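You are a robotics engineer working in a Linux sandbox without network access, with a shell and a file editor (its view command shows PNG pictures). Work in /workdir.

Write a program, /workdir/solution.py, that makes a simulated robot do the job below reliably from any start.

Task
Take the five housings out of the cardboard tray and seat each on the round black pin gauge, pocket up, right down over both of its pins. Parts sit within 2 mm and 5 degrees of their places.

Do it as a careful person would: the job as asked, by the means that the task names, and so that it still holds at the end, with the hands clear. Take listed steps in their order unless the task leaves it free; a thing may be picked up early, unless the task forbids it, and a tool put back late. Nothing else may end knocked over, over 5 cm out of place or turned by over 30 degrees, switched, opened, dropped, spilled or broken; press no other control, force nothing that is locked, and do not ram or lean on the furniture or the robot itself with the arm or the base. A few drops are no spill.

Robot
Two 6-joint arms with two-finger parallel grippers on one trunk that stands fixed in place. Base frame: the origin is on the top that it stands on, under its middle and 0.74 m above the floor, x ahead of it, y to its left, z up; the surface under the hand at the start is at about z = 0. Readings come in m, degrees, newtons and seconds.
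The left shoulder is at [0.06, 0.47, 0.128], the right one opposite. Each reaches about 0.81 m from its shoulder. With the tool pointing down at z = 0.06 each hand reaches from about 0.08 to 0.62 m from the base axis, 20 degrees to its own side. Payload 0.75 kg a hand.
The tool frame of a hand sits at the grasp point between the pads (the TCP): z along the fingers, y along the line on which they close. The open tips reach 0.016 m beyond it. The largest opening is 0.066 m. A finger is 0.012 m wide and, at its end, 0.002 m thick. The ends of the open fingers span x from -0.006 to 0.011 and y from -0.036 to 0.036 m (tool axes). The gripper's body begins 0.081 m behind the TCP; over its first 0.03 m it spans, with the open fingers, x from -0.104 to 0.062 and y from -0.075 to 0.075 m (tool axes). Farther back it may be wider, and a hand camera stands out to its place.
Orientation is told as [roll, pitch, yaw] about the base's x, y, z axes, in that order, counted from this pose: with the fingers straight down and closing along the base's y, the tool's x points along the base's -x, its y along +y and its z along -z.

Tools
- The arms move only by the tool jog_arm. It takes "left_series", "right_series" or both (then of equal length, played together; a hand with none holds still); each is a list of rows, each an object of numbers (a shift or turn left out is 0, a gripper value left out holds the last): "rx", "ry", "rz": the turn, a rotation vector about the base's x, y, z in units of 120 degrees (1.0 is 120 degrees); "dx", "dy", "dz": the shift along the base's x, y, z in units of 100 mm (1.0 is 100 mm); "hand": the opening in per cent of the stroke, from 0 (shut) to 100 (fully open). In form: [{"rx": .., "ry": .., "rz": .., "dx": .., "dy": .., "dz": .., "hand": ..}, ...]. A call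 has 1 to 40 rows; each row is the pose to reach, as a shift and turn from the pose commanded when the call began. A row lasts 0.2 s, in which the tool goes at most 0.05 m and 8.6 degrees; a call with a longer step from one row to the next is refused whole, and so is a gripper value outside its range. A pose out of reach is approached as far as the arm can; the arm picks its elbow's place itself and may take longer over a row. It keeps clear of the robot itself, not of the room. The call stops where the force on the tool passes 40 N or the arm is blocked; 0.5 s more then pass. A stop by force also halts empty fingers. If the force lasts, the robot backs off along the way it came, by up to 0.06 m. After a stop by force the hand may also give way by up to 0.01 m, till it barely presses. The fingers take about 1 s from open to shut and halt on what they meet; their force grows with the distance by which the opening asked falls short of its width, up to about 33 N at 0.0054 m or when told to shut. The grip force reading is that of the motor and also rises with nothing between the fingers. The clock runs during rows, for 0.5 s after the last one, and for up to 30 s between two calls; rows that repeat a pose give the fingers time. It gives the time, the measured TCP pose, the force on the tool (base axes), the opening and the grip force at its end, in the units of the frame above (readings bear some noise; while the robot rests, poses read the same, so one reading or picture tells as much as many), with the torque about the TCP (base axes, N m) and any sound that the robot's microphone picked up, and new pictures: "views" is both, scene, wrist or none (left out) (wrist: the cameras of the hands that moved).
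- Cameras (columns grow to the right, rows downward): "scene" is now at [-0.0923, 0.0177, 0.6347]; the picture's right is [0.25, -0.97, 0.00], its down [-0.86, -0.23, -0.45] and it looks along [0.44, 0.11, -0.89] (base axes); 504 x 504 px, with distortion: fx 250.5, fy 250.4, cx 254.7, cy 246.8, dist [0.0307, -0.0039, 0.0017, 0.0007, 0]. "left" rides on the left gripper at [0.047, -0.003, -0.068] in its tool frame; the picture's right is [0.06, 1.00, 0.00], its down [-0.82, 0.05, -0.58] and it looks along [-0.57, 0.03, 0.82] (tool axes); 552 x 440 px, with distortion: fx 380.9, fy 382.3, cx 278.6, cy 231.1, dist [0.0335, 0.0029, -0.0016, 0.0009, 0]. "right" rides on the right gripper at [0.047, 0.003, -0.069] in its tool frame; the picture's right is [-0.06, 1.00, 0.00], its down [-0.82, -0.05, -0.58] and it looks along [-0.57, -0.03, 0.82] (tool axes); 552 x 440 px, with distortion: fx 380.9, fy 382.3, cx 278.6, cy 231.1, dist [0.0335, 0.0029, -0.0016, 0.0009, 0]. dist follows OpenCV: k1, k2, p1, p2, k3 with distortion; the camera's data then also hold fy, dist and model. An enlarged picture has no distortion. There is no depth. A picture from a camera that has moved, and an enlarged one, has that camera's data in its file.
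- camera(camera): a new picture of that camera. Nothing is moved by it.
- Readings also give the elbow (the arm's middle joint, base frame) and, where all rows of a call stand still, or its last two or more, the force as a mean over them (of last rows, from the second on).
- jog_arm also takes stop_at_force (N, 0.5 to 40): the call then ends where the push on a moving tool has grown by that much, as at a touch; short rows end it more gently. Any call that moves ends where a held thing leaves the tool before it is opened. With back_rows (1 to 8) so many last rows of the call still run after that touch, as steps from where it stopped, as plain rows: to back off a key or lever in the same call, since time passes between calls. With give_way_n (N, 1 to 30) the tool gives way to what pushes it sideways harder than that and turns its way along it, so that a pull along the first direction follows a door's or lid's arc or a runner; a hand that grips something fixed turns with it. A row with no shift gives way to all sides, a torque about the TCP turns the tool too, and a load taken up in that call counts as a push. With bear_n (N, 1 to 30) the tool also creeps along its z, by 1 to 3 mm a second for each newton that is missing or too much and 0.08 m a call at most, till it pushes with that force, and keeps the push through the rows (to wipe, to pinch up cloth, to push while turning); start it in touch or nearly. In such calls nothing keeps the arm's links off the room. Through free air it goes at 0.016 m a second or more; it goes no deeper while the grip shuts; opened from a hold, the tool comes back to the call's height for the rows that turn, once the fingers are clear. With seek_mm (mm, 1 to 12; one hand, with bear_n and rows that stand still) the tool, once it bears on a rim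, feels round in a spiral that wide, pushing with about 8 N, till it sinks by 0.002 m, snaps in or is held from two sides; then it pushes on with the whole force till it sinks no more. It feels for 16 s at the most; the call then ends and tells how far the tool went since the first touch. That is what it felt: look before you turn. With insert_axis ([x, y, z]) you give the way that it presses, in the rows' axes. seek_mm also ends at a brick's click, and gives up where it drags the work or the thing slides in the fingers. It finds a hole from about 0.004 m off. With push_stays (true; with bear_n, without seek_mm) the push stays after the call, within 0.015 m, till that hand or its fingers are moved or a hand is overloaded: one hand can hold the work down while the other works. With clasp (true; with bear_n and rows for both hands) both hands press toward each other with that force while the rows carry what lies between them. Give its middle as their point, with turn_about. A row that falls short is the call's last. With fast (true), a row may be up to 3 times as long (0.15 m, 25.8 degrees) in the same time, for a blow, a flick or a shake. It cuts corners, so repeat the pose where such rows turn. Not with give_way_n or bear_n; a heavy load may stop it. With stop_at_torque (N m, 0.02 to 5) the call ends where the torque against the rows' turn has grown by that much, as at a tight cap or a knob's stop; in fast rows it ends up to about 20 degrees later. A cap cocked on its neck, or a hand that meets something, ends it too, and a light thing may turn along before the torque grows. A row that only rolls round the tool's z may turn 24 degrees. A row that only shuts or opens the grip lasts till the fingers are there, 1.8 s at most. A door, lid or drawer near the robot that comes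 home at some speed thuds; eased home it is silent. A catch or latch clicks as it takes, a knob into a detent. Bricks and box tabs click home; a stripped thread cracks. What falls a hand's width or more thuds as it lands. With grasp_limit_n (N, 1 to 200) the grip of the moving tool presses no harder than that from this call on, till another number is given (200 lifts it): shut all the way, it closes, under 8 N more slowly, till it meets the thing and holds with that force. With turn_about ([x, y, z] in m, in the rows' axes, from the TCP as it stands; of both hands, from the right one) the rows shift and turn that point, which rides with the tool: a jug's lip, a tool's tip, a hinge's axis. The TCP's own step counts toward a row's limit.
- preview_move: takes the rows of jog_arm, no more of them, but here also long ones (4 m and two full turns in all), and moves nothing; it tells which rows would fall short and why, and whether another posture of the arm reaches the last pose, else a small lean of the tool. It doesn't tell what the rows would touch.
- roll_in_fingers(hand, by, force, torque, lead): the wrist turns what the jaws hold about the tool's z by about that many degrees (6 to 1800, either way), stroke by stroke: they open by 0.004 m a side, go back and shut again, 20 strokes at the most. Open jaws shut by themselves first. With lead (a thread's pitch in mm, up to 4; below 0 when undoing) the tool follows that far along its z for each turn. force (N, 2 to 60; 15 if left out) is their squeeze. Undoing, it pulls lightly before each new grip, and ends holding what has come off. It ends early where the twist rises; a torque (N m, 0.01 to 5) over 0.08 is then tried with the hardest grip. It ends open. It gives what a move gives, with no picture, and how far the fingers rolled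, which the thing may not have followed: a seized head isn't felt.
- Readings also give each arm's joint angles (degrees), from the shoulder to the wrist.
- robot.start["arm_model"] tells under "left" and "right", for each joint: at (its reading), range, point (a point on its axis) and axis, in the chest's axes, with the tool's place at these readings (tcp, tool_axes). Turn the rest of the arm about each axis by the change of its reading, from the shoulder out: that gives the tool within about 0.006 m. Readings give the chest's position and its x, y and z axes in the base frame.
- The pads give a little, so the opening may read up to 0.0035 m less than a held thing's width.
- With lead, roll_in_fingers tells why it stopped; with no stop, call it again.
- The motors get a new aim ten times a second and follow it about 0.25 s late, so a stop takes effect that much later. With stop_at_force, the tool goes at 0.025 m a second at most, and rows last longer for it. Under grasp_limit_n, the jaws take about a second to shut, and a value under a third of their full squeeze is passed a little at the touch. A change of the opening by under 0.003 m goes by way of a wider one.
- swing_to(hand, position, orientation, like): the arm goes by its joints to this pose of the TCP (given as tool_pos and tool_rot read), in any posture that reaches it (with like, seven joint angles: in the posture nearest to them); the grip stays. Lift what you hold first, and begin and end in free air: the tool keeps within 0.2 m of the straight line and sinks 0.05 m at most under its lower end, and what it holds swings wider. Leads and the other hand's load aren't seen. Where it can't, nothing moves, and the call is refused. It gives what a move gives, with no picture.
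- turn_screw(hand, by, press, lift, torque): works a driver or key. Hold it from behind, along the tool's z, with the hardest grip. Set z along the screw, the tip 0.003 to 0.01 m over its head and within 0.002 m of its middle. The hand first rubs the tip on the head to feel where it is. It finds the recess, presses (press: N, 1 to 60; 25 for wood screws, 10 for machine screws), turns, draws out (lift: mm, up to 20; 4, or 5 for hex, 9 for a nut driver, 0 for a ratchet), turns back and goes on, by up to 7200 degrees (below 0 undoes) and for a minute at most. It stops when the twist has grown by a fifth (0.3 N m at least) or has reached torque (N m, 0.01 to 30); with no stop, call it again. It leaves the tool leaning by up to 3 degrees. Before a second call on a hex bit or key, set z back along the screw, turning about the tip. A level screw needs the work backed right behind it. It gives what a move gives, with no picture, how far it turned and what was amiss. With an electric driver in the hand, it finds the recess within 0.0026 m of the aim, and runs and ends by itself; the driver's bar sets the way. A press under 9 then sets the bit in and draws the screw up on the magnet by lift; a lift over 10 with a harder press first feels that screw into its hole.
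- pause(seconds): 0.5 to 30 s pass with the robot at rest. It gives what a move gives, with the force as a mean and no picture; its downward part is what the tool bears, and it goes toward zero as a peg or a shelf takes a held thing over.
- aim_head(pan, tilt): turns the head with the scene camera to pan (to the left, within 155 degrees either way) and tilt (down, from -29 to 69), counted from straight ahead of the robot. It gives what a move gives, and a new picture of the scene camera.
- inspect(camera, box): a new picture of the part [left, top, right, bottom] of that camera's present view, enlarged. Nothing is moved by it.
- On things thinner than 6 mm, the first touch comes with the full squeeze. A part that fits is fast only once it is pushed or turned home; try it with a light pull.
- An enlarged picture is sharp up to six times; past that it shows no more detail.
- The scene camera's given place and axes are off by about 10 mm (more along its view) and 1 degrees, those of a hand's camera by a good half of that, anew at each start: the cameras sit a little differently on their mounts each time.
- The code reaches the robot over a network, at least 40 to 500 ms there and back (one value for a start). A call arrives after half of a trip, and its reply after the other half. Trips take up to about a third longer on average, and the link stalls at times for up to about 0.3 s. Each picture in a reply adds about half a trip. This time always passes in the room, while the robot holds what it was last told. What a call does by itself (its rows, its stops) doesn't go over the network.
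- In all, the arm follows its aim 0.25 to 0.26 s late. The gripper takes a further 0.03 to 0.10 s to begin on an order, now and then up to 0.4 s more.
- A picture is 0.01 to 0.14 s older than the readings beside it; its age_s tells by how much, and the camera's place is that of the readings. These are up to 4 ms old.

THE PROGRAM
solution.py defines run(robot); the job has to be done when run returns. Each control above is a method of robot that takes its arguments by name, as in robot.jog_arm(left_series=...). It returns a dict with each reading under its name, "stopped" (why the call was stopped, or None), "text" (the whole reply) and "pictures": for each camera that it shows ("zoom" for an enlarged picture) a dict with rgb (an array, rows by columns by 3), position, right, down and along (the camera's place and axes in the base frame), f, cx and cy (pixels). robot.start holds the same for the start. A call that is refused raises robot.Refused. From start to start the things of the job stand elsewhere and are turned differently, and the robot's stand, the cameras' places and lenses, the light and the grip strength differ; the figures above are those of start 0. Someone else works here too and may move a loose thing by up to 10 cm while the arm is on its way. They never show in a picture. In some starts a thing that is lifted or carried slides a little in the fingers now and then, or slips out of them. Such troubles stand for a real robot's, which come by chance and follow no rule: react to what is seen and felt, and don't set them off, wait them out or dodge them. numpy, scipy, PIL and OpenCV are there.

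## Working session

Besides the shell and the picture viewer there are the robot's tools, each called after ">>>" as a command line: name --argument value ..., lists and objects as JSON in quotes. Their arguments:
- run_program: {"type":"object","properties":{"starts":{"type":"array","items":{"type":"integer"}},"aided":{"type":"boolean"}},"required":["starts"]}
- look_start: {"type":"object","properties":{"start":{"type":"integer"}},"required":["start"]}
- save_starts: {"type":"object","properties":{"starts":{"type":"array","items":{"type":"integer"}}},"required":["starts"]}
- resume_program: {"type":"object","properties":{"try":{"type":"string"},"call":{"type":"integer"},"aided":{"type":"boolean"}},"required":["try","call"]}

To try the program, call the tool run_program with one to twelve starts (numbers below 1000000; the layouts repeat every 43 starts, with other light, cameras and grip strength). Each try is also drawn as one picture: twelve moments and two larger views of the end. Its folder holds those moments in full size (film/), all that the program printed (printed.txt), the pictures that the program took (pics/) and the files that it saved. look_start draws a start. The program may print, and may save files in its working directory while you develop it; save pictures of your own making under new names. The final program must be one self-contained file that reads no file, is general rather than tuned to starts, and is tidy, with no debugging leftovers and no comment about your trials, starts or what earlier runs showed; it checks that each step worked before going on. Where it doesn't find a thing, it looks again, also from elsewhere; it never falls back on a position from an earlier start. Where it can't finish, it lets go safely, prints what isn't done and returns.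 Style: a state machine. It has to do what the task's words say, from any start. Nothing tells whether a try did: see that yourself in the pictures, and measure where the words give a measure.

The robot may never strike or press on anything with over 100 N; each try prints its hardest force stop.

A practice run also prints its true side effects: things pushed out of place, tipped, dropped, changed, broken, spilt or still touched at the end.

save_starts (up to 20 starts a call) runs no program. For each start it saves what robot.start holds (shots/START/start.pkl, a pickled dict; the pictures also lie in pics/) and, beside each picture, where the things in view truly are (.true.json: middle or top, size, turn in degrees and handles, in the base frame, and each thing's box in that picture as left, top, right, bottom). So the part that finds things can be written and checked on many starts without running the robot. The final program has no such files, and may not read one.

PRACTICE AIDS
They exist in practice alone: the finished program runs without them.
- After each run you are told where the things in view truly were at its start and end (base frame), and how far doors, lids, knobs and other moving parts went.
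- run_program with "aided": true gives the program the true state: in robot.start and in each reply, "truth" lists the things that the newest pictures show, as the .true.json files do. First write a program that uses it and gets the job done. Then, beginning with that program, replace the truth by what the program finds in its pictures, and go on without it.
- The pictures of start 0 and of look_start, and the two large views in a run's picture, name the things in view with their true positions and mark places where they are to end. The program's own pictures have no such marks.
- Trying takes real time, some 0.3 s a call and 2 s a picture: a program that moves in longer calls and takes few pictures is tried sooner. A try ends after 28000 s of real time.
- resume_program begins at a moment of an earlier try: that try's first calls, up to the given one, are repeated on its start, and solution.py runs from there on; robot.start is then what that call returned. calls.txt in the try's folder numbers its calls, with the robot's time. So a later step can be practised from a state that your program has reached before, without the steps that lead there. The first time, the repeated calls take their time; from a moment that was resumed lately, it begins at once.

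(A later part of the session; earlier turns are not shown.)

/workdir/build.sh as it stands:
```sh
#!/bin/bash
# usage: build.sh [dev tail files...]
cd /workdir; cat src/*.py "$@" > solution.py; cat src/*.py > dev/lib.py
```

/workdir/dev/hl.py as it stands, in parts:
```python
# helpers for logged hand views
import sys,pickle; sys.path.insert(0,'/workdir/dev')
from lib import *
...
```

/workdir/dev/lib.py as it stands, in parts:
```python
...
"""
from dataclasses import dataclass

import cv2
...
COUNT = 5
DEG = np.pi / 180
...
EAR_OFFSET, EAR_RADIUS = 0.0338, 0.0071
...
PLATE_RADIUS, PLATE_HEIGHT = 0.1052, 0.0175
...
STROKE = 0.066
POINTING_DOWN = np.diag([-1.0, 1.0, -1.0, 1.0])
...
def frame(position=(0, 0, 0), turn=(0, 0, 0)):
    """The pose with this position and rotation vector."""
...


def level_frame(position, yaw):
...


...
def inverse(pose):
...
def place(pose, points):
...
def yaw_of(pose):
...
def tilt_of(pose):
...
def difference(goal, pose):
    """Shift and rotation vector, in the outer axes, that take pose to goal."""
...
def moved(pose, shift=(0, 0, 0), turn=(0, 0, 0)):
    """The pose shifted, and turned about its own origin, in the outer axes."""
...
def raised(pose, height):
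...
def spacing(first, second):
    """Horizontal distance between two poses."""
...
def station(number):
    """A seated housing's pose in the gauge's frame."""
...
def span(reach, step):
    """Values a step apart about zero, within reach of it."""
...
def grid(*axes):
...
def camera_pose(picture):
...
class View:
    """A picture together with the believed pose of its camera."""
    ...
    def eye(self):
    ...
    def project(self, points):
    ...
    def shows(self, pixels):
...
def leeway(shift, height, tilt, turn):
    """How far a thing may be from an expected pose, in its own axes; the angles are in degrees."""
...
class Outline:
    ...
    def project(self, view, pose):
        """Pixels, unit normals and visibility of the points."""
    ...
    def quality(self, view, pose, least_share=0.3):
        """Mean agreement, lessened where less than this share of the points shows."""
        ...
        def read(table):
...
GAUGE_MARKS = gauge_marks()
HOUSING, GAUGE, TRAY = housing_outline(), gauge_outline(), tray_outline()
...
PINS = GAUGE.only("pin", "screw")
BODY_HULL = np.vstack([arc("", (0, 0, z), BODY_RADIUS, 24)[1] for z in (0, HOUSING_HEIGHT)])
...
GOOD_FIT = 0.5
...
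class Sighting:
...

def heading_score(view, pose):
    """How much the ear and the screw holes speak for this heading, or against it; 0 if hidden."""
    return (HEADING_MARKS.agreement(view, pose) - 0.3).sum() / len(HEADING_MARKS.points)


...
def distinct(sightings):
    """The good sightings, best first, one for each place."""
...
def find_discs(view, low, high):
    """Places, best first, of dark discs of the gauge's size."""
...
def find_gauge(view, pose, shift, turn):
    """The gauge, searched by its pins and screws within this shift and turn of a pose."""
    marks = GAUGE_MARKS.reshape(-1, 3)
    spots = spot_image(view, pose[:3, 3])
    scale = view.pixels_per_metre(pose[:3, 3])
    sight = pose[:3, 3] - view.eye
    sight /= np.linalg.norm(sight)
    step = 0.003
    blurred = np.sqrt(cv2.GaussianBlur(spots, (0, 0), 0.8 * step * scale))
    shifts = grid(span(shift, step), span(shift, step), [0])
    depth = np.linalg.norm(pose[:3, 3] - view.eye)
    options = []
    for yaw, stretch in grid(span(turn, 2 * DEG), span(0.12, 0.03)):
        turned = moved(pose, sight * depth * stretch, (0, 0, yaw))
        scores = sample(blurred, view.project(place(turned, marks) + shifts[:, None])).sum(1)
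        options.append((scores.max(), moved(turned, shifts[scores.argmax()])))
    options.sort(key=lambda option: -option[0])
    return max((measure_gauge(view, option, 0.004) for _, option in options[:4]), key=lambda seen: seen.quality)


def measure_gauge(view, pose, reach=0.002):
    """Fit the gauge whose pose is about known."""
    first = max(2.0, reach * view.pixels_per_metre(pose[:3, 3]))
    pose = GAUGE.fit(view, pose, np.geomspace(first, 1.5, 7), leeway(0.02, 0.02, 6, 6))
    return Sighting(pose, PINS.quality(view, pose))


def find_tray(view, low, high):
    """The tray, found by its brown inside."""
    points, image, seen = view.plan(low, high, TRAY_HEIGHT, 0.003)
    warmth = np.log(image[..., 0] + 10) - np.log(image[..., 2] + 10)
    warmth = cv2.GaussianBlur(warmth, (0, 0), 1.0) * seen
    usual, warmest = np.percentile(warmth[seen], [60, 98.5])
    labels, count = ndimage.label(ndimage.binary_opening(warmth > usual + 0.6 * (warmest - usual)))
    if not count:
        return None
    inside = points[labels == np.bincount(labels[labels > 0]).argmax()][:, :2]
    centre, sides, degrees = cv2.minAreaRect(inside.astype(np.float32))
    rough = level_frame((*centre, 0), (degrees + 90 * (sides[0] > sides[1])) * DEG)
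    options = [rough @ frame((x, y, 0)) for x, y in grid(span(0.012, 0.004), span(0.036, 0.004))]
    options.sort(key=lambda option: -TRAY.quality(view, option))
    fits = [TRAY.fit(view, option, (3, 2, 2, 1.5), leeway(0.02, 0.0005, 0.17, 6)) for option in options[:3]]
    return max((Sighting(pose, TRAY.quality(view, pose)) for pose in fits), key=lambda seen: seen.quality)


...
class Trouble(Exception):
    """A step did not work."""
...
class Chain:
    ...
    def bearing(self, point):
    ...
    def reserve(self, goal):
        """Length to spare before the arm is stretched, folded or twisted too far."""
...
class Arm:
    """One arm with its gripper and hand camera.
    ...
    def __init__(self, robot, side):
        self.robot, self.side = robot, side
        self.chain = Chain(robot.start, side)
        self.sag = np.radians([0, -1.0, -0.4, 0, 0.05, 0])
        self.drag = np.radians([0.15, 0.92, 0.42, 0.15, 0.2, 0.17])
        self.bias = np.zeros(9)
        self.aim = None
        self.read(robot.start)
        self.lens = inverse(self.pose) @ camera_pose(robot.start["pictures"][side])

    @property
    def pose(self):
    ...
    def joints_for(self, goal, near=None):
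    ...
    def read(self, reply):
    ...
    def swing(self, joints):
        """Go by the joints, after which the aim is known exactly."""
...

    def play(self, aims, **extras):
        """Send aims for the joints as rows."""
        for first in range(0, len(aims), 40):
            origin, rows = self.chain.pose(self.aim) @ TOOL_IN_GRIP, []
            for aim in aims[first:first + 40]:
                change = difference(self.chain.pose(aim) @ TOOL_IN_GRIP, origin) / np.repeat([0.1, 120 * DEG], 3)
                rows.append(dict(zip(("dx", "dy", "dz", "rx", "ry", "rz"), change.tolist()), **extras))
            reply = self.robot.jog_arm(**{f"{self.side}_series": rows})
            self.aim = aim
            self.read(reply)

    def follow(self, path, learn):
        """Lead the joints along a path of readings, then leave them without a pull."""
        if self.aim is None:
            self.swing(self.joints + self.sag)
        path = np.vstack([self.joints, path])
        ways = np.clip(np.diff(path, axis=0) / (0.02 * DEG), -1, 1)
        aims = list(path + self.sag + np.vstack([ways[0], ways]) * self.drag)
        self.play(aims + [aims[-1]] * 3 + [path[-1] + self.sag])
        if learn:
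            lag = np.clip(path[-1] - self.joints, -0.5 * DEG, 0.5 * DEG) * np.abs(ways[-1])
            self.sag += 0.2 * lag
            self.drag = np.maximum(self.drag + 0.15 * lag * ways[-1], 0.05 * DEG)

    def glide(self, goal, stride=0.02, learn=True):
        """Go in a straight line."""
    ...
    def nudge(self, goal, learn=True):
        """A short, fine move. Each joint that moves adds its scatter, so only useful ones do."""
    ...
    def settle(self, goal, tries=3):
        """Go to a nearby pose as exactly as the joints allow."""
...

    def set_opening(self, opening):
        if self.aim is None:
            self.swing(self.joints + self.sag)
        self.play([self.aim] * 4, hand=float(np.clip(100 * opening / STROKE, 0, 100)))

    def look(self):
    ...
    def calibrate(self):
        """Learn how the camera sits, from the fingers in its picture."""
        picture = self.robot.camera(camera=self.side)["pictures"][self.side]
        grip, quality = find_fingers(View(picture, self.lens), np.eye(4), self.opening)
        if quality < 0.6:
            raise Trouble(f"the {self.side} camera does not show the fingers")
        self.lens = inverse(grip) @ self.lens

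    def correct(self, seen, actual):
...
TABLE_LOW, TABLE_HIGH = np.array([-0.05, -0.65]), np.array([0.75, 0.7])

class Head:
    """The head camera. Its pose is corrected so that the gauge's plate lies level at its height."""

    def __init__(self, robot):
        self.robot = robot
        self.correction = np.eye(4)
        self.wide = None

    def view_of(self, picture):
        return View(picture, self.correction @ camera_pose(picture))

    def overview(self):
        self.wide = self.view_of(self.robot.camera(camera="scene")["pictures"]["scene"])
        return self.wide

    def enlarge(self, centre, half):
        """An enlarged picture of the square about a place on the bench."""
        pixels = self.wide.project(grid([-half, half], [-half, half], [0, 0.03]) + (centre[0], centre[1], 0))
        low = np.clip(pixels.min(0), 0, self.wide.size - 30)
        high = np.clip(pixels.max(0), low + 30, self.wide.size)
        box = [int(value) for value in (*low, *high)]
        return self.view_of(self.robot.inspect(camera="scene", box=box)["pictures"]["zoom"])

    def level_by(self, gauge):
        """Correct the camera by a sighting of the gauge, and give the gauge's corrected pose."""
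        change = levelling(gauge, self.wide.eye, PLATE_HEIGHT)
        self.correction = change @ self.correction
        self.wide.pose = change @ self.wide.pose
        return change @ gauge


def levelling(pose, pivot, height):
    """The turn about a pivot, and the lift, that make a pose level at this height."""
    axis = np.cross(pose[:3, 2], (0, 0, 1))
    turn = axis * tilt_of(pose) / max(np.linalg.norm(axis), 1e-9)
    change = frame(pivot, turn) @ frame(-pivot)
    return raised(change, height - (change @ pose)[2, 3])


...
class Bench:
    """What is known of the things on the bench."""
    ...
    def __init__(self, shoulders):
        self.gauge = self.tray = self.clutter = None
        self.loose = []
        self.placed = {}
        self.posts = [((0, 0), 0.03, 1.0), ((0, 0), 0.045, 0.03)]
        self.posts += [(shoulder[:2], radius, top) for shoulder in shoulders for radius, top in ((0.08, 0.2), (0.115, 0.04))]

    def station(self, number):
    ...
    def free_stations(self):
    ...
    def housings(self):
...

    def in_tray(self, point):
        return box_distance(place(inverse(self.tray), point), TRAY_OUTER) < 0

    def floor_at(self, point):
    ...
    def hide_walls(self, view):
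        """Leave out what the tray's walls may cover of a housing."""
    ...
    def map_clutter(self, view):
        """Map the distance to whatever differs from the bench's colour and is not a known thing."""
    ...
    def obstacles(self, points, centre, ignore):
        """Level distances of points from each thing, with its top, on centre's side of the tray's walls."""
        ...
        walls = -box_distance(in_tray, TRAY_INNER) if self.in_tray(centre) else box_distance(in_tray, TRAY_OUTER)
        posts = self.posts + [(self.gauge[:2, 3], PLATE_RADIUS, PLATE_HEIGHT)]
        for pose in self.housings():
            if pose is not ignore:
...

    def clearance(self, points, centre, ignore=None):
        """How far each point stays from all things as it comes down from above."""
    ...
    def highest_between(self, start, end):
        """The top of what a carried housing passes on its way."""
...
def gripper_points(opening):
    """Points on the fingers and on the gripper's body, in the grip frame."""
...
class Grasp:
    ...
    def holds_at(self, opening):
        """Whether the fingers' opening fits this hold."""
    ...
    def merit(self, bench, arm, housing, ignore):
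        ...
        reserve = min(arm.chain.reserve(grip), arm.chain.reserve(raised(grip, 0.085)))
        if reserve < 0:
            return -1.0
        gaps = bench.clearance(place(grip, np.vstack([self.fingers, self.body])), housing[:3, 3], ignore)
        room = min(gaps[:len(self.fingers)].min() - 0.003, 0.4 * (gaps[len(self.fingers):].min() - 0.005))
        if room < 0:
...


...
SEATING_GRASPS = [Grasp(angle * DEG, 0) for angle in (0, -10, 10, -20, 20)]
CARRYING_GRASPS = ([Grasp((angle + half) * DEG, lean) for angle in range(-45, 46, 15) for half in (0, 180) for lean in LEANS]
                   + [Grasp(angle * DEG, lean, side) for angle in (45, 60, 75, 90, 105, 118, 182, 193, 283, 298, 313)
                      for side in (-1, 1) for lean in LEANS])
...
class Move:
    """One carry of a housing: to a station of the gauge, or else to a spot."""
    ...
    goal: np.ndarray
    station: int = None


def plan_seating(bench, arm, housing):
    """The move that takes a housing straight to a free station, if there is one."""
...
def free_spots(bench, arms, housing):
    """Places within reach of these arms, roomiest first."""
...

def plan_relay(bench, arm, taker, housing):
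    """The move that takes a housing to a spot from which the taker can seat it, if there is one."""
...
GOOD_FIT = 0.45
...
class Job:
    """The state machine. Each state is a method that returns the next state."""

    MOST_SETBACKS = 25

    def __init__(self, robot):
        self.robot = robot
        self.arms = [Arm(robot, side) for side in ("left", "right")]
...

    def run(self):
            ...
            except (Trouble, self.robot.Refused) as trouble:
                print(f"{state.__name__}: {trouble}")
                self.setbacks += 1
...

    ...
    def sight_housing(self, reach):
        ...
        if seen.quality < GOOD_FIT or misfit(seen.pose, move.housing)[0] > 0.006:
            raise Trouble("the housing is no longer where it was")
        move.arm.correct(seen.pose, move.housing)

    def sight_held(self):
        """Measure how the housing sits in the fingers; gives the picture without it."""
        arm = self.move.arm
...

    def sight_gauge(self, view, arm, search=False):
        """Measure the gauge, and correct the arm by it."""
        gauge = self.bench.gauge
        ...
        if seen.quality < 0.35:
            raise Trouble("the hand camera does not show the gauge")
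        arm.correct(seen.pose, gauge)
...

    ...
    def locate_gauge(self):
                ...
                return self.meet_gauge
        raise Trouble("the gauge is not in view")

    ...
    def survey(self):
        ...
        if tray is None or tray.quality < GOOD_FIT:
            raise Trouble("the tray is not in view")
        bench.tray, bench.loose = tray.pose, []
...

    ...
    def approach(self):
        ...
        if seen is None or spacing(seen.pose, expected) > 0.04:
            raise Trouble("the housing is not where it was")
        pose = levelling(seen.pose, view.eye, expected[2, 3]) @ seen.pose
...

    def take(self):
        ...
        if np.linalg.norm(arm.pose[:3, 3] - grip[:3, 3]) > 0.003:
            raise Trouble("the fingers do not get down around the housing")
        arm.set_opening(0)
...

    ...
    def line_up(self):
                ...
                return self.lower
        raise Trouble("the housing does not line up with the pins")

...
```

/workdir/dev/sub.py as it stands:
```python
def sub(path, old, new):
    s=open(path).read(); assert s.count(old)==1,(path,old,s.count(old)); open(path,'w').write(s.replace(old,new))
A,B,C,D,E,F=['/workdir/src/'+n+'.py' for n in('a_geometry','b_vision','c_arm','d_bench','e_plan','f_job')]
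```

View /workdir/view/a.png

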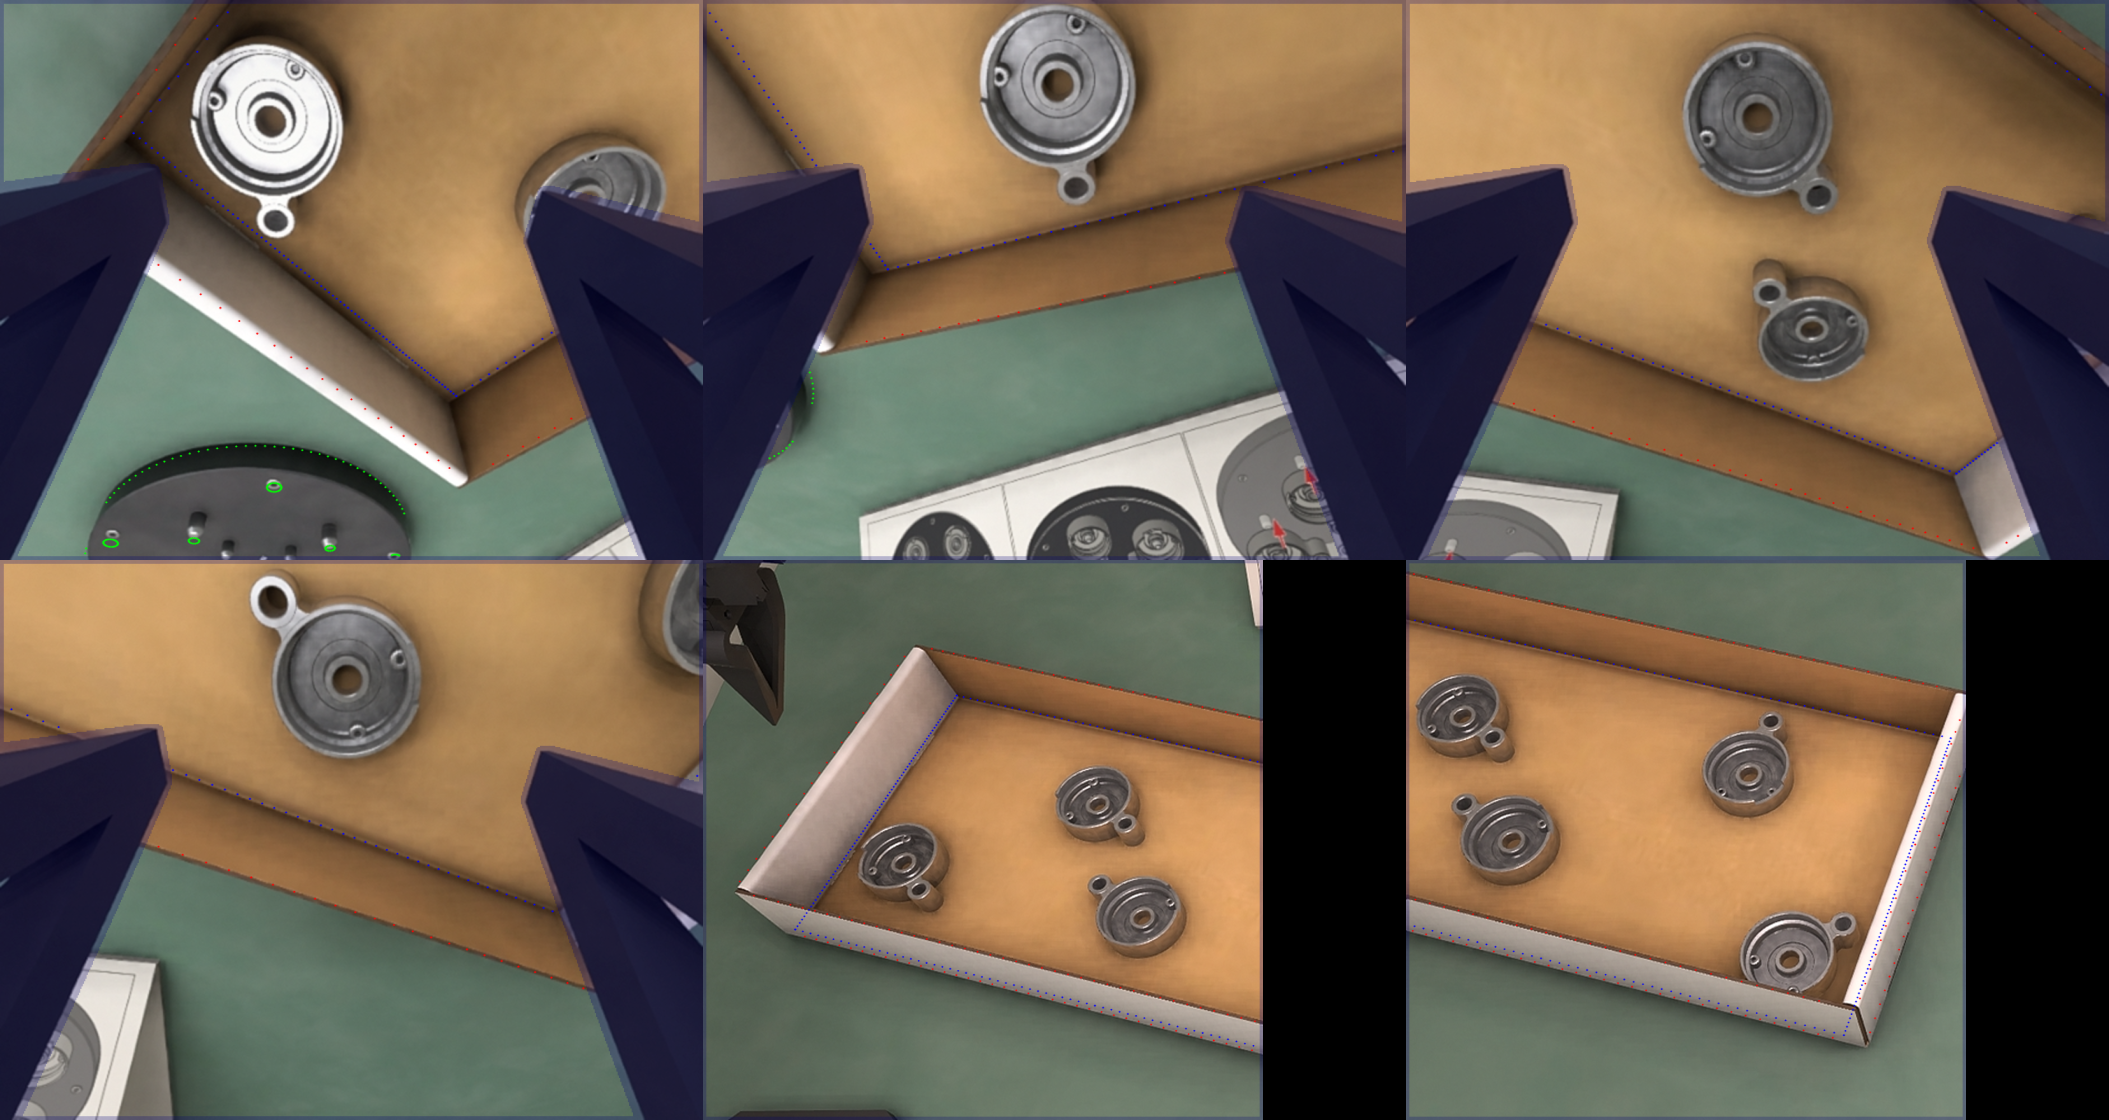

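```bash
cd /workdir && python3 - <<'EOF'
import sys; sys.path.insert(0,'dev')
from sub import *
# ---- arm
sub(C,'''        if self.aim is None:
            self.swing(self.joints + self.sag)
        path = np.vstack''','''        path = np.vstack''')
sub(C,'''    def set_opening(self, opening):
        if self.aim is None:
            self.swing(self.joints + self.sag)
        self.play([self.aim] * 4, hand=float(np.clip(100 * opening / STROKE, 0, 100)))
''','''    def relax(self):
        """Stop pushing on whatever the hand has met."""
        self.play([self.joints + self.sag] * 2)

    def regain(self):
        """After a stop the aim is not known: go straight up, and take a new one in free air."""
        if self.aim is None:
            self.read(self.robot.jog_arm(**{f"{self.side}_series": [{"dz": 0.08 * row} for row in range(1, 7)]}))
            self.swing(self.joints + self.sag)

    def set_opening(self, opening):
        rows = [{"hand": float(np.clip(100 * opening / STROKE, 0, 100))}] * 3
        self.read(self.robot.jog_arm(**{f"{self.side}_series": rows}))
''')
sub(C,'''    def play(self, aims, **extras):''','''    def play(self, aims):''')
sub(C,'''change.tolist()), **extras))''','''change.tolist())))''')
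sub(C,'''        self.read(robot.start)
        self.lens = inverse(self.pose) @ camera_pose(robot.start["pictures"][side])
''','''        self.read(robot.start)
        self.lens = inverse(self.pose) @ camera_pose(robot.start["pictures"][side])
        self.calibrated = False
''')
sub(C,'''        self.lens = inverse(grip) @ self.lens
''','''        self.lens, self.calibrated = inverse(grip) @ self.lens, True
''')
# ---- bench
s=open(D).read()
a=s.index('class Head:'); b=s.index('def levelling(')
s=s[:a]+'''class Head:
    """The head camera. Its mounting is corrected so that the gauge's plate lies level at its height."""

    def __init__(self, robot):
        self.robot = robot
        self.aims = itertools.cycle([(0, 62), (20, 58), (-20, 58), (0, 52)])
        self.mounting = np.eye(4)
        self.told = self.wide = None

    def turn(self):
        """Face the bench, each time from another direction."""
        pan, tilt = next(self.aims)
        self.robot.aim_head(pan=pan, tilt=tilt)

    def overview(self):
        picture = self.robot.camera(camera="scene")["pictures"]["scene"]
        self.told = camera_pose(picture)
        self.wide = View(picture, self.told @ self.mounting)
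        return self.wide

    def enlarge(self, centre, half):
        """An enlarged picture of the square about a place on the bench."""
        pixels = self.wide.project(grid([-half, half], [-half, half], [0, 0.03]) + (centre[0], centre[1], 0))
        low = np.clip(pixels.min(0), 0, self.wide.size - 30)
        high = np.clip(pixels.max(0), low + 30, self.wide.size)
        picture = self.robot.inspect(camera="scene", box=[int(value) for value in (*low, *high)])["pictures"]["zoom"]
        return View(picture, self.wide.pose @ inverse(self.told) @ camera_pose(picture))

    def level_by(self, gauge):
        """Correct the camera by a sighting of the gauge, and give the gauge's corrected pose."""
        change = levelling(gauge, self.wide.eye, PLATE_HEIGHT)
        self.wide.pose = change @ self.wide.pose
        self.mounting = inverse(self.told) @ self.wide.pose
        return change @ gauge


'''+s[b:]
open(D,'w').write(s)
sub(A,'''from dataclasses import dataclass
''','''import itertools
from dataclasses import dataclass
''')
sub(D,'''        self.placed = {}
''','''        self.placed = {}
        self.failed_grasps = []
''')
sub(D,'''    def in_tray(self, point):''','''    def forget(self, housing):
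        self.loose = [pose for pose in self.loose if pose is not housing]

    def on_gauge(self, point):
        return np.linalg.norm(point[:2] - self.gauge[:2, 3]) < PLATE_RADIUS

    def in_tray(self, point):''')
sub(D,'''        posts = self.posts + [(self.gauge[:2, 3], PLATE_RADIUS, PLATE_HEIGHT)]
''','''        if self.on_gauge(centre):
            posts = self.posts + [(pin[:2], 0.005, pin[2]) for pin in place(self.gauge, np.vstack(GAUGE_MARKS[:2]))]
        else:
            posts = self.posts + [(self.gauge[:2, 3], PLATE_RADIUS, PLATE_HEIGHT)]
''')
# ---- plan
sub(E,'''        if reserve < 0:
            return -1.0
        gaps = bench.clearance(place(grip, np.vstack([self.fingers, self.body])), housing[:3, 3], ignore)
''','''        points = place(grip, np.vstack([self.fingers, self.body]))
        failed = any(grasp is self and spacing(pose, housing) < 0.01 for grasp, pose in bench.failed_grasps)
        if reserve < 0 or failed or points[:, 2].min() < place(housing, BODY_HULL)[:, 2].min() + 0.001:
            return -1.0
        gaps = bench.clearance(points, housing[:3, 3], ignore)
''')
sub(E,'''    station: int = None
''','''    station: int = None
    tries: int = 0
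''')
s=open(E).read()
a=s.index('def plan_relay(')
s=s[:a]+'''def choose_spot(bench, arm, grasp, taker, spots, housing):
    """The pose at one of these spots at which the arm can leave a housing for the taker, if there is one."""
    options = []
    for rank, spot in enumerate(spots):
        for yaw in np.arange(0, 360, 15) * DEG:
            goal = level_frame(spot, yaw)
            merit = min(grasp.merit(bench, arm, goal, housing) * 1.5,
                        *(hold.merit(bench, taker, goal, housing) for hold in SEATING_GRASPS[-2:]))
            if merit > 0.003:
                options.append((merit * (1 - 0.03 * rank), goal))
    return max(options, key=lambda option: option[0])[1] if options else None


def plan_relay(bench, arm, taker, housing):
    """The move that takes a housing to a spot from which the taker can seat it, if there is one."""
    merits = [grasp.merit(bench, arm, housing, housing) for grasp in CARRYING_GRASPS]
    spots = free_spots(bench, (arm, taker), housing)
    for k in np.argsort(merits)[::-1][:5]:
        goal = choose_spot(bench, arm, CARRYING_GRASPS[k], taker, spots, housing) if merits[k] > 0 else None
        if goal is not None:
            return Move(arm, housing, CARRYING_GRASPS[k], goal)
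    return None


'''
open(E,'w').write(s)
open(C,'a').write('\n\n'); open(D,'a').write('\n\n')
EOF
cat > src/f_job.py <<'EOF'
# ---------------------------------------------------------------- the job

TRAVEL_HEIGHT = 0.11

FROM_THE_HEAD = leeway(0.006, 0.003, 1, 180)
AT_FIRST_SIGHT = leeway(0.004, 0.005, 5, 180)
AT_REST = leeway(0.005, 0.003, 1.5, 4)
IN_THE_FINGERS = leeway(0.006, 0.004, 4, 8)
AFTER_A_SLIDE = leeway(0.015, 0.008, 12, 24)


def misfit(pose, goal):
    """Level offset and height at the worse of the two holes, and tilt, of a housing against a pose."""
    relative = inverse(goal) @ pose
    holes = np.array([(0, 0, 0), (EAR_OFFSET, 0, 0)])
    offsets = place(relative, holes) - holes
    return np.linalg.norm(offsets[:, :2], axis=1).max(), offsets[:, 2].max(), tilt_of(relative)


def nearest_first(points, centre):
    return sorted(points, key=lambda point: np.linalg.norm(point[:2] - centre[:2]))


class Job:
    """The state machine. Each state is a method that returns the next state.

    prepare > locate_gauge > meet_gauge > survey > choose > approach > take > carry, and then
    either set_down > survey, or line_up > lower > release > check > survey, until finish.
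    sweep looks for a missing housing; recover and put_aside follow any trouble.
    """

    def __init__(self, robot):
        self.robot = robot
        self.arms = [Arm(robot, side) for side in ("left", "right")]
        self.head = Head(robot)
        self.bench = Bench([arm.chain.shoulder for arm in self.arms])
        self.seater = None      # the arm on the gauge's side
        self.move = None        # the carry under way
        self.held = None        # the pose of the housing in the grip frame
        self.stray = None       # a loose housing that only a hand camera has measured
        self.left_at = None     # where a housing last left the fingers, unless it is seated
        self.accounted = 0      # how many housings were known when last counted
        self.patience = 60      # spent by every move begun, every trouble and every vain search

    def run(self):
        state = self.prepare
        while state:
            try:
                state = state()
            except (Trouble, ValueError, self.robot.Refused) as trouble:
                print(f"{state.__name__}: {trouble}")
                self.patience -= 1
                state = self.recover if self.patience > -6 else None
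        missing = COUNT - len(self.bench.placed)
        print(f"Not done: {missing} of the {COUNT} housings not seated." if missing else "All housings are seated.")

    # ---- moving

    def parking(self, arm):
        return level_frame(arm.chain.shoulder * (1, 0.94, 0) + (0.24, 0, 0.2), 0) @ POINTING_DOWN

    def rise(self, arm):
        if arm.pose[2, 3] < TRAVEL_HEIGHT - 0.015:
            arm.glide(raised(arm.pose, TRAVEL_HEIGHT - arm.pose[2, 3]), 0.012)

    def park(self, but=None):
        for arm in self.arms:
            if arm is not but and spacing(arm.pose, self.parking(arm)) > 0.03:
                self.rise(arm)
                arm.glide(self.parking(arm))

    def go_to_look(self, arm, pose):
        self.park(but=arm)
        self.rise(arm)
        if arm.opening < STROKE - 0.002:
            arm.set_opening(STROKE)
        arm.glide(pose)
        return arm.look()

    def arms_near(self, point):
        return sorted(self.arms, key=lambda arm: np.linalg.norm(arm.chain.shoulder - point))

    def let_go(self):
        arm = self.move.arm
        arm.set_opening(self.move.grasp.opening)
        self.left_at, self.held = (arm.pose @ self.held)[:3, 3], None

    # ---- looking

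    def search(self, centre, half=0.13):
        """The loose housings that the head camera shows about a place."""
        bench = self.bench
        view = self.head.enlarge(centre, half + 0.02)
        bench.hide_walls(view)
        found = find_housings(view, centre[:2] - half, centre[:2] + half, 0, [1], FROM_THE_HEAD)
        for seen in found:
            position, sight = seen.pose[:3, 3], seen.pose[:3, 3] - view.eye
            seen.pose = level_frame(position + sight * (bench.floor_at(position) - position[2]) / sight[2], yaw_of(seen.pose))
        return [seen for seen in found if not bench.on_gauge(seen.pose[:3, 3])]

    def check_stations(self):
        """Strike off the seated housings that the head camera no longer shows."""
        bench = self.bench
        if bench.placed:
            view = self.head.enlarge(bench.gauge[:3, 3], 0.13)
            bench.placed = {number: pose for number, pose in bench.placed.items()
                            if measure_housing(view, pose, AT_REST).quality > 0.8 * GOOD_FIT}

    def sight_housing(self):
        """Measure the housing that the fingers are nearing."""
        move = self.move
        view = move.arm.look()
        self.bench.hide_walls(view)
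        seen = measure_housing(view, move.housing, AT_REST)
        if seen.quality < GOOD_FIT or misfit(seen.pose, move.housing)[0] > 0.006:
            raise Trouble("the housing is no longer where it was")
        self.take_in(seen.pose)

    def take_in(self, seen):
        """Correct the arm by a surveyed housing; a stray one is itself corrected."""
        if self.move.housing is self.stray:
            self.stray[:] = seen
        else:
            self.move.arm.correct(seen, self.move.housing)

    def sight_held(self):
        """Measure how the housing sits in the fingers; gives the picture without it."""
        arm = self.move.arm
        if not self.move.grasp.holds_at(arm.opening):
            raise Trouble("the fingers hold no housing")
        view = arm.look()
        seen = measure_housing(view, arm.pose @ self.held, IN_THE_FINGERS)
        if seen.quality < 0.72:
            seen = best_of(seen, measure_housing(view, arm.pose @ self.held, AFTER_A_SLIDE))
        if seen.quality < GOOD_FIT:
            raise Trouble("the housing does not show in the fingers")
        self.held = inverse(arm.pose) @ seen.pose
        hide_housing(view, seen.pose)
        return view

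    def sight_gauge(self, view, arm):
        """Measure the gauge, and correct the arm by it."""
        gauge = self.bench.gauge
        for pose in self.bench.housings():
            hide_housing(view, pose)
        seen = measure_gauge(view, gauge)
        if seen.quality < 0.6:
            seen = best_of(seen, find_gauge(view, gauge, 0.036, 10 * DEG))
        if seen.quality < 0.4:
            raise Trouble("the hand camera does not show the gauge")
        arm.correct(seen.pose, gauge)

    def enter(self, pose):
        """Enter a housing that a hand camera has measured, as seated or as a stray; gives the next state."""
        bench = self.bench
        for number in bench.free_stations():
            offset, height, tilt = misfit(pose, bench.station(number))
            if offset < 0.0018 and height < 0.0018 and tilt < 3.5 * DEG:
                bench.placed[number], self.left_at = bench.station(number), None
                return self.survey
        self.stray = pose
        bench.loose.append(pose)
        return self.choose

    # ---- states

    def prepare(self):
        """Park the arms and learn how their cameras sit."""
        for arm in self.arms:
            if not arm.calibrated:
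                arm.swing(arm.joints_for(moved(self.parking(arm), turn=(0, 0, self.patience % 3 * 40 * DEG))))
                arm.set_opening(0.05)
                arm.calibrate()
        return self.locate_gauge

    def locate_gauge(self):
        self.head.turn()
        for disc in find_discs(self.head.overview(), TABLE_LOW, TABLE_HIGH)[:4]:
            seen = find_gauge(self.head.enlarge(disc, 0.13), level_frame(disc, 0), 0.012, 36 * DEG)
            if seen.quality > GOOD_FIT:
                pose = self.head.level_by(seen.pose)
                self.bench.gauge = level_frame(pose[:3, 3], yaw_of(pose))
                return self.meet_gauge
        raise Trouble("the gauge is not in view")

    def meet_gauge(self):
        """Show the gauge to the nearer arm, which will seat the housings."""
        centre = self.bench.gauge[:3, 3]
        arm = self.arms_near(centre)[0]
        above = level_frame(centre, arm.chain.bearing(centre)) @ frame((-0.06, 0, 0.11)) @ POINTING_DOWN
        self.sight_gauge(self.go_to_look(arm, above), arm)
        self.seater = arm
        return self.survey

    def survey(self):
        """With the arms out of the way, find the tray and the housings."""
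        bench = self.bench
        self.move = self.stray = None
        self.park()
        wide = self.head.overview()
        self.check_stations()
        if len(bench.placed) == COUNT:
            return self.finish
        tray = find_tray(wide, TABLE_LOW, TABLE_HIGH)
        if tray is None or tray.quality < GOOD_FIT:
            self.head.turn()
            raise Trouble("the tray is not in view")
        bench.tray = tray.pose
        likely = [] if self.left_at is None else [self.left_at]
        likely += [place(bench.tray, (0, y, 0)) for y in (-0.11, 0.11)]
        for pose in bench.loose:
            if np.abs(np.array(likely) - pose[:3, 3]).max(1).min() > 0.12:
                likely.append(pose[:3, 3])
        wanted = self.accounted if self.accounted > len(bench.placed) else COUNT
        found = []
        for centre in likely + nearest_first(grid([0.12, 0.36, 0.6], span(0.48, 0.24), [0]), bench.tray[:3, 3]):
            found = distinct(found + self.search(centre))
            if len(found) + len(bench.placed) >= wanted:
                break
        bench.loose = [seen.pose for seen in found[:COUNT - len(bench.placed)]]
        bench.map_clutter(wide)
        if not bench.loose or len(bench.housings()) < self.accounted:
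            return self.sweep
        self.accounted = len(bench.housings())
        return self.choose

    def sweep(self):
        """Look with the hand cameras for a housing that the head camera does not show."""
        bench = self.bench
        first = bench.tray[:3, 3] if self.left_at is None else self.left_at * (1, 1, 0)
        for spot in [first] + nearest_first(grid(np.arange(0.12, 0.6, 0.14), span(0.5, 0.14), [0]), first):
            arm = self.arms_near(spot)[0]
            above = level_frame(spot, arm.chain.bearing(spot)) @ frame((-0.04, 0, 0.15)) @ POINTING_DOWN
            if arm.chain.reserve(above) < 0 or bench.clearance(place(above, gripper_points(STROKE)[1]), spot).min() < 0.02:
                continue
            view = self.go_to_look(arm, above)
            for seen in find_housings(view, spot[:2] - 0.12, spot[:2] + 0.12, 0, np.arange(0.94, 1.22, 0.03), AT_FIRST_SIGHT):
                if all(np.linalg.norm(seen.pose[:3, 3] - pose[:3, 3]) > 0.02 for pose in bench.housings()):
                    self.accounted = len(bench.housings()) + 1
                    return self.enter(seen.pose)
        self.accounted = len(bench.housings())
        self.patience -= 15
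        self.head.turn()
        raise Trouble("a housing is missing")

    def choose(self):
        """Plan the next carry: a stray first, then one that can be seated at once, then the nearest."""
        bench, seater = self.bench, self.seater
        self.patience -= 1
        if self.patience <= 0:
            return self.finish
        options = [(housing, plan_seating(bench, seater, housing)) for housing in bench.loose]
        options.sort(key=lambda option: (option[0] is not self.stray, not option[1], spacing(option[0], bench.gauge)))
        for housing, move in options:
            for arm in self.arms_near(housing[:3, 3]):
                move = move or plan_relay(bench, arm, seater, housing)
            if move:
                self.move = move
                return self.approach
        bench.failed_grasps.clear()
        self.patience -= 5
        raise Trouble("no housing can be reached")

    def approach(self):
        """From above the housing, make sure that it lies as planned."""
        move = self.move
        arm, housing = move.arm, move.housing
        view = self.go_to_look(arm, housing @ move.grasp.grip @ frame((0.012, 0, -0.1)))
        centre = housing[:2, 3]
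        found = find_housings(view, centre - 0.06, centre + 0.06, housing[2, 3], np.arange(0.88, 1.13, 0.03), AT_FIRST_SIGHT, 8)
        seen = min((seen.pose for seen in found), key=lambda pose: spacing(pose, housing), default=None)
        if seen is None or spacing(seen, housing) > 0.03:
            raise Trouble("the housing is not where it was")
        relative = inverse(housing) @ seen
        tilted, turned, shifted = tilt_of(relative) > 8 * DEG, abs(yaw_of(relative)) > 8 * DEG, spacing(seen, housing) > 0.006
        if tilted or (housing is self.stray and (turned or shifted)):
            self.bench.forget(housing)
            return self.enter(seen)
        if turned:
            housing[:] = housing @ level_frame((0, 0, 0), yaw_of(relative))
            return self.choose
        bias = arm.bias.copy()
        self.take_in(seen)
        if not shifted:
            return self.take
        self.park()
        if not any(spacing(again.pose, housing) < 0.003 for again in self.search(housing[:3, 3], 0.05)):
            arm.bias = bias
            raise Trouble("the housing has been moved")
        return self.choose

    def take(self):
        """Go down around the housing, looking on the way, and grip it."""
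        move, bench = self.move, self.bench
        arm, grasp = move.arm, move.grasp
        bench.failed_grasps.append((grasp, move.housing))
        arm.set_opening(grasp.opening)
        for distance in (0.06, 0.022, 0):
            arm.settle(move.housing @ grasp.grip @ frame((0, 0, -distance)), 2)
            self.sight_housing()
        grip = move.housing @ grasp.grip
        arm.settle(grip, 2)
        if np.linalg.norm(arm.pose[:3, 3] - grip[:3, 3]) > 0.003:
            raise Trouble("the fingers do not get down around the housing")
        arm.set_opening(0)
        self.held = inverse(arm.pose) @ move.housing
        try:
            self.sight_held()
        except Trouble:
            self.let_go()
            raise
        bench.failed_grasps.pop()
        bench.forget(move.housing)
        return self.carry

    def carry(self):
        move = self.move
        arm = move.arm
        height = max(self.bench.highest_between(move.housing, move.goal), move.housing[2, 3]) + 0.025
        arm.glide(raised(arm.pose, height - move.housing[2, 3]), 0.008)
        self.sight_held()
        arm.glide(raised(move.goal, height - move.goal[2, 3]) @ inverse(self.held))
        view = self.sight_held()
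        if move.station is None:
            return self.set_down
        self.sight_gauge(view, arm)
        return self.line_up

    def set_down(self):
        """Lower the housing until the bench holds the hand back, and let go."""
        arm, goal = self.move.arm, self.move.goal @ inverse(self.held)
        arm.glide(raised(goal, 0.012), 0.012)
        for height in (0.002, -0.005, -0.012, -0.019):
            arm.glide(raised(goal, height), 0.004, learn=False)
            if arm.pose[2, 3] - goal[2, 3] - height > 0.003:
                break
        arm.relax()
        self.let_go()
        return self.survey

    def line_up(self):
        """Bring both holes over their pins."""
        move = self.move
        arm = move.arm
        move.tries += 1
        for height in (0.028,) + (0.016,) * 6:
            above = raised(move.goal, height)
            arm.settle(above @ inverse(self.held))
            self.sight_gauge(self.sight_held(), arm)
            offset, _, tilt = misfit(arm.pose @ self.held, above)
            if height < 0.02 and offset < 0.0008 and tilt < 1.5 * DEG:
                return self.lower
        raise Trouble("the housing does not line up with the pins")

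    def lower(self):
        """Go down over the pins; lift and line up anew if the housing is held back."""
        move = self.move
        arm = move.arm
        for height in (0.009, 0.004, -0.003, -0.006):
            arm.nudge(raised(move.goal, height) @ inverse(self.held), learn=False)
            self.sight_gauge(self.sight_held(), arm)
            gap = misfit(arm.pose @ self.held, move.goal)[1]
            if gap < 0.001:
                return self.release
            if gap - height > 0.006:
                break
        if move.tries > 3:
            raise Trouble("the housing does not go down over the pins")
        arm.glide(raised(arm.pose, 0.028 - gap), 0.005)
        return self.line_up

    def release(self):
        arm = self.move.arm
        arm.relax()
        self.let_go()
        arm.glide(raised(arm.pose, 0.035), 0.006)
        return self.check

    def check(self):
        """Measure the released housing against the gauge."""
        arm = self.move.arm
        view = arm.look()
        seen = measure_housing(view, self.move.goal, IN_THE_FINGERS)
        if seen.quality < GOOD_FIT:
            raise Trouble("the housing is not on its pins")
        from_grip = inverse(arm.pose) @ seen.pose
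        hide_housing(view, seen.pose)
        self.sight_gauge(view, arm)
        return self.enter(arm.pose @ from_grip)

    def recover(self):
        """Get the hands free and clear, and go back to looking."""
        move = self.move
        if self.held is not None:
            self.left_at = (move.arm.pose @ self.held)[:3, 3]
            if move.grasp.holds_at(move.arm.opening) and self.patience > -3:
                return self.put_aside
            self.let_go()
        for arm in self.arms:
            arm.regain()
        if self.patience <= 0:
            return self.finish
        return self.survey if self.seater else self.prepare

    def put_aside(self):
        """Take the held housing to a free spot, so that it can be gripped afresh."""
        move, bench = self.move, self.bench
        arm = move.arm
        arm.regain()
        self.rise(arm)
        goal = choose_spot(bench, arm, move.grasp, self.seater, free_spots(bench, (arm, self.seater), None), None)
        move.goal = move.housing if goal is None else goal
        arm.glide(raised(move.goal, 0.09) @ inverse(self.held))
        return self.set_down

    def finish(self):
        self.park()


def run(robot):
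    Job(robot).run()
EOF
python3 - <<'EOF'
import sys; sys.path.insert(0,'/workdir/dev')
from sub import *
sub(B,'''def heading_score(''','''def best_of(*sightings):
    return max(sightings, key=lambda seen: seen.quality)


def heading_score(''')
sub(B,'''    return max((measure_gauge(view, option, 0.004) for _, option in options[:4]), key=lambda seen: seen.quality)''','''    return best_of(*(measure_gauge(view, option, 0.004) for _, option in options[:4]))''')
sub(B,'''    return max((Sighting(pose, TRAY.quality(view, pose)) for pose in fits), key=lambda seen: seen.quality)''','''    return best_of(*(Sighting(pose, TRAY.quality(view, pose)) for pose in fits))''')
sub(B,'''PINS.quality(view, pose))''','''PINS.quality(view, pose, 0.17))''')
EOF
cat > dev/tail_dev.py <<'EOF'

import pickle, time, os, traceback
_D = open('diag.txt', 'w'); _S = {'n': 0, 'view': None, 'img': None, 'k': 0, 'truth': None, 'tt': -1}
os.makedirs('ov', exist_ok=True)
def _say(*a):
    print(f"[{_S['n']}]", *a, file=_D, flush=True)
def _f(p): return f"({p[0,3]*1e3:.1f},{p[1,3]*1e3:.1f},{p[2,3]*1e3:.1f} y{yaw_of(p)/DEG:.1f} t{tilt_of(p)/DEG:.1f})"
def _d(a, b): return str((difference(a, b) * [1e3, 1e3, 1e3, 1/DEG, 1/DEG, 1/DEG]).round(1).tolist()).replace(' ', '')
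def _truth():
    return ' '.join(f"{x['name'].split()[-1][:4]}({x['centre'][0]*1e3:.0f},{x['centre'][1]*1e3:.0f},{x['centre'][2]*1e3:.0f} y{x.get('yaw')} t{x.get('tilt')})" for x in _S['truth'] or [] if 'hous' in x['name'] or 'tray' in x['name'])
class Rec:
    def __init__(s, robot): s._r = robot; s.start = robot.start; s.Refused = robot.Refused; s.log = []
    def __getattr__(s, name):
        def call(**k):
            _S['n'] += 1
            r = getattr(s._r, name)(**k)
            light = dict(r)
            if light.get('pictures'):
                light['pictures'] = {c: dict(p, rgb=cv2.imencode('.png', p['rgb'])[1]) for c, p in r['pictures'].items()}
            s.log.append((name, k, light)); _S['last'] = r
            if 'left_contact_force' in r: _S['r'] = r
            if r.get('truth'): _S['truth'] = r['truth']
            if r.get('stopped'): _say('STOPPED', r['stopped'])
            return r
        return call
def _draw(outline, pose, col):
    v = _S['view']
    if _S['img'] is None:
        _S['img'] = v.rgb[..., ::-1].copy()
    px, n, sh = outline.project(v, pose)
    for p in px[sh]: cv2.circle(_S['img'], (int(p[0]*16), int(p[1]*16)), 12, col, -1, cv2.LINE_AA, 4)
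    cv2.imwrite(f"ov/{_S['k']:04d}.jpg", _S['img'])
_views = []
_look = Arm.look
def look(self):
    v = _look(self); _S.update(view=v, img=None, k=_S['n'])
    j = _S['job']; b = j.bench
    _views.append(dict(n=_S['n'], side=self.side, pose=v.pose.copy(), grip=self.pose, opening=self.opening, held=None if j.held is None else j.held.copy(), gauge=b.gauge, tray=b.tray, placed=dict(b.placed), loose=[p.copy() for p in b.loose], housing=j.move.housing.copy() if j.move else None, state=_S.get('state')))
    cv2.imwrite(f"ov/{_S['k']:04d}.jpg", v.rgb[..., ::-1]); return v
Arm.look = look
_correct = Arm.correct
def correct(self, seen, actual):
    g = actual is _S['job'].bench.gauge; o = GAUGE if g else HOUSING; v = _S['view']
    _draw(o, seen, (0, 255, 0))
    q = (PINS if g else HOUSING).quality(v, seen, 0.17)
    d = _d(seen, actual); _correct(self, seen, actual)
    j = _S['job']; extra = ''
    if g and j.held is not None and j.move: extra = 'held-goal ' + _d(self.pose @ j.held, j.move.goal)
    elif not g and j.move: extra = 'grip-goal ' + _d(self.pose, j.move.housing @ j.move.grasp.grip)
    _say('   ', 'gauge' if g else 'housing', f'q{q:.2f}', 'off', d, extra, 'F', str(_S['r'][self.side + '_contact_force']).replace(' ', ''))
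Arm.correct = correct
_mh = measure_housing
def measure_housing(view, pose, slack):
    r = _mh(view, pose, slack); _S['seen'] = r
    if _S.get('state') == 'survey' and slack is AT_REST: _say('    station', f'q{r.quality:.2f}', _d(r.pose, pose))
    elif slack is AFTER_A_SLIDE or (r.quality < GOOD_FIT and slack[5] < 3): _say('    weak/wide', f'q{r.quality:.2f}', _d(r.pose, pose))
    return r
_fh = find_housings
def find_housings(view, *a, **k):
    r = _fh(view, *a, **k)
    if view is _S['view']:
        for s in r: _draw(HOUSING, s.pose, (255, 255, 0))
        _say('    found', [f'{_f(s.pose)} q{s.quality:.2f}' for s in r])
    return r
_enter = Job.enter
def enter(self, pose):
    _say('    enter', _f(pose), _d(pose, min((self.bench.station(k) for k in range(5)), key=lambda s: spacing(s, pose))))
    return _enter(self, pose)
Job.enter = enter
def _wrap(name):
    f = getattr(Job, name)
    def g(self, *a, **k):
        _say(name, f"t={_S['r']['t']:.0f}" if 'r' in _S else ''); _S['state'] = name
        try: r = f(self, *a, **k)
        except BaseException as e:
            _say('TROUBLE', name, repr(e), '| truth', _truth())
            if not isinstance(e, Trouble): traceback.print_exc(file=_D); _D.flush()
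            raise
        if name == 'survey': _say('   loose', *[_f(p) for p in self.bench.loose], 'placed', list(self.bench.placed))
        if name == 'choose' and self.move:
            m = self.move; _say('   move', m.arm.side, _f(m.housing), 'pinch' if m.grasp.pinch else 'diam', round(m.grasp.angle/DEG), round(m.grasp.lean/DEG), f'merit {m.grasp.merit(self.bench, m.arm, m.housing, m.housing)*1e3:.1f}', '->', _f(m.goal), m.station)
        return r
    g.__name__ = name
    setattr(Job, name, g)
for _n in [n for n in Job.__dict__ if n in 'prepare locate_gauge meet_gauge survey choose approach confirm take carry set_down line_up lower release recover sweep check finish put_aside turn_over'.split()]: _wrap(_n)
_ov = Head.overview
def overview(self):
    r = _ov(self)
    if _S['truth']: _say('   truth', _truth())
    return r
Head.overview = overview
_sh = Job.sight_held
def sight_held(self):
    old = self.held; arm = self.move.arm
    keep = {}
    global hide_housing
    hh = hide_housing
    def spy(view, pose):
        keep['q'] = HOUSING.quality(view, pose); _draw(HOUSING, pose, (0, 0, 255)); hh(view, pose)
    hide_housing = spy
    try: v = _sh(self)
    finally: hide_housing = hh
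    c = np.abs(difference(self.held, old) * [1e3, 1e3, 1e3, 1/DEG, 1/DEG, 1/DEG]).max()
    _say('    held', f"q{keep['q']:.2f}", ('CHANGE ' + _d(self.held, old)) if c > 1 else '', 'vs plan', _d(self.held, inverse(self.move.grasp.grip)), 'w', arm.opening, 'z', round((arm.pose @ self.held)[2, 3]*1e3, 1))
    return v
Job.sight_held = sight_held
def run(robot):
    rec = Rec(robot); job = Job(rec); _S['job'] = job; t = time.process_time()
    try: job.run()
    finally:
        _say('END cpu', round(time.process_time() - t), 'patience', job.patience, 'placed', len(job.bench.placed), 't', _S['r']['t'])
        pickle.dump((robot.start, rec.log), open('log.pkl', 'wb')); pickle.dump(_views, open('views.pkl', 'wb'))
EOF
./build.sh dev/tail_dev.py; python3 -m pyflakes dev/lib.py 2>&1 | head; python3 -c "
import sys; sys.path.insert(0,'dev'); import lib; print('ok')"
```

```text
python3.13: No module named pyflakes
ok
```

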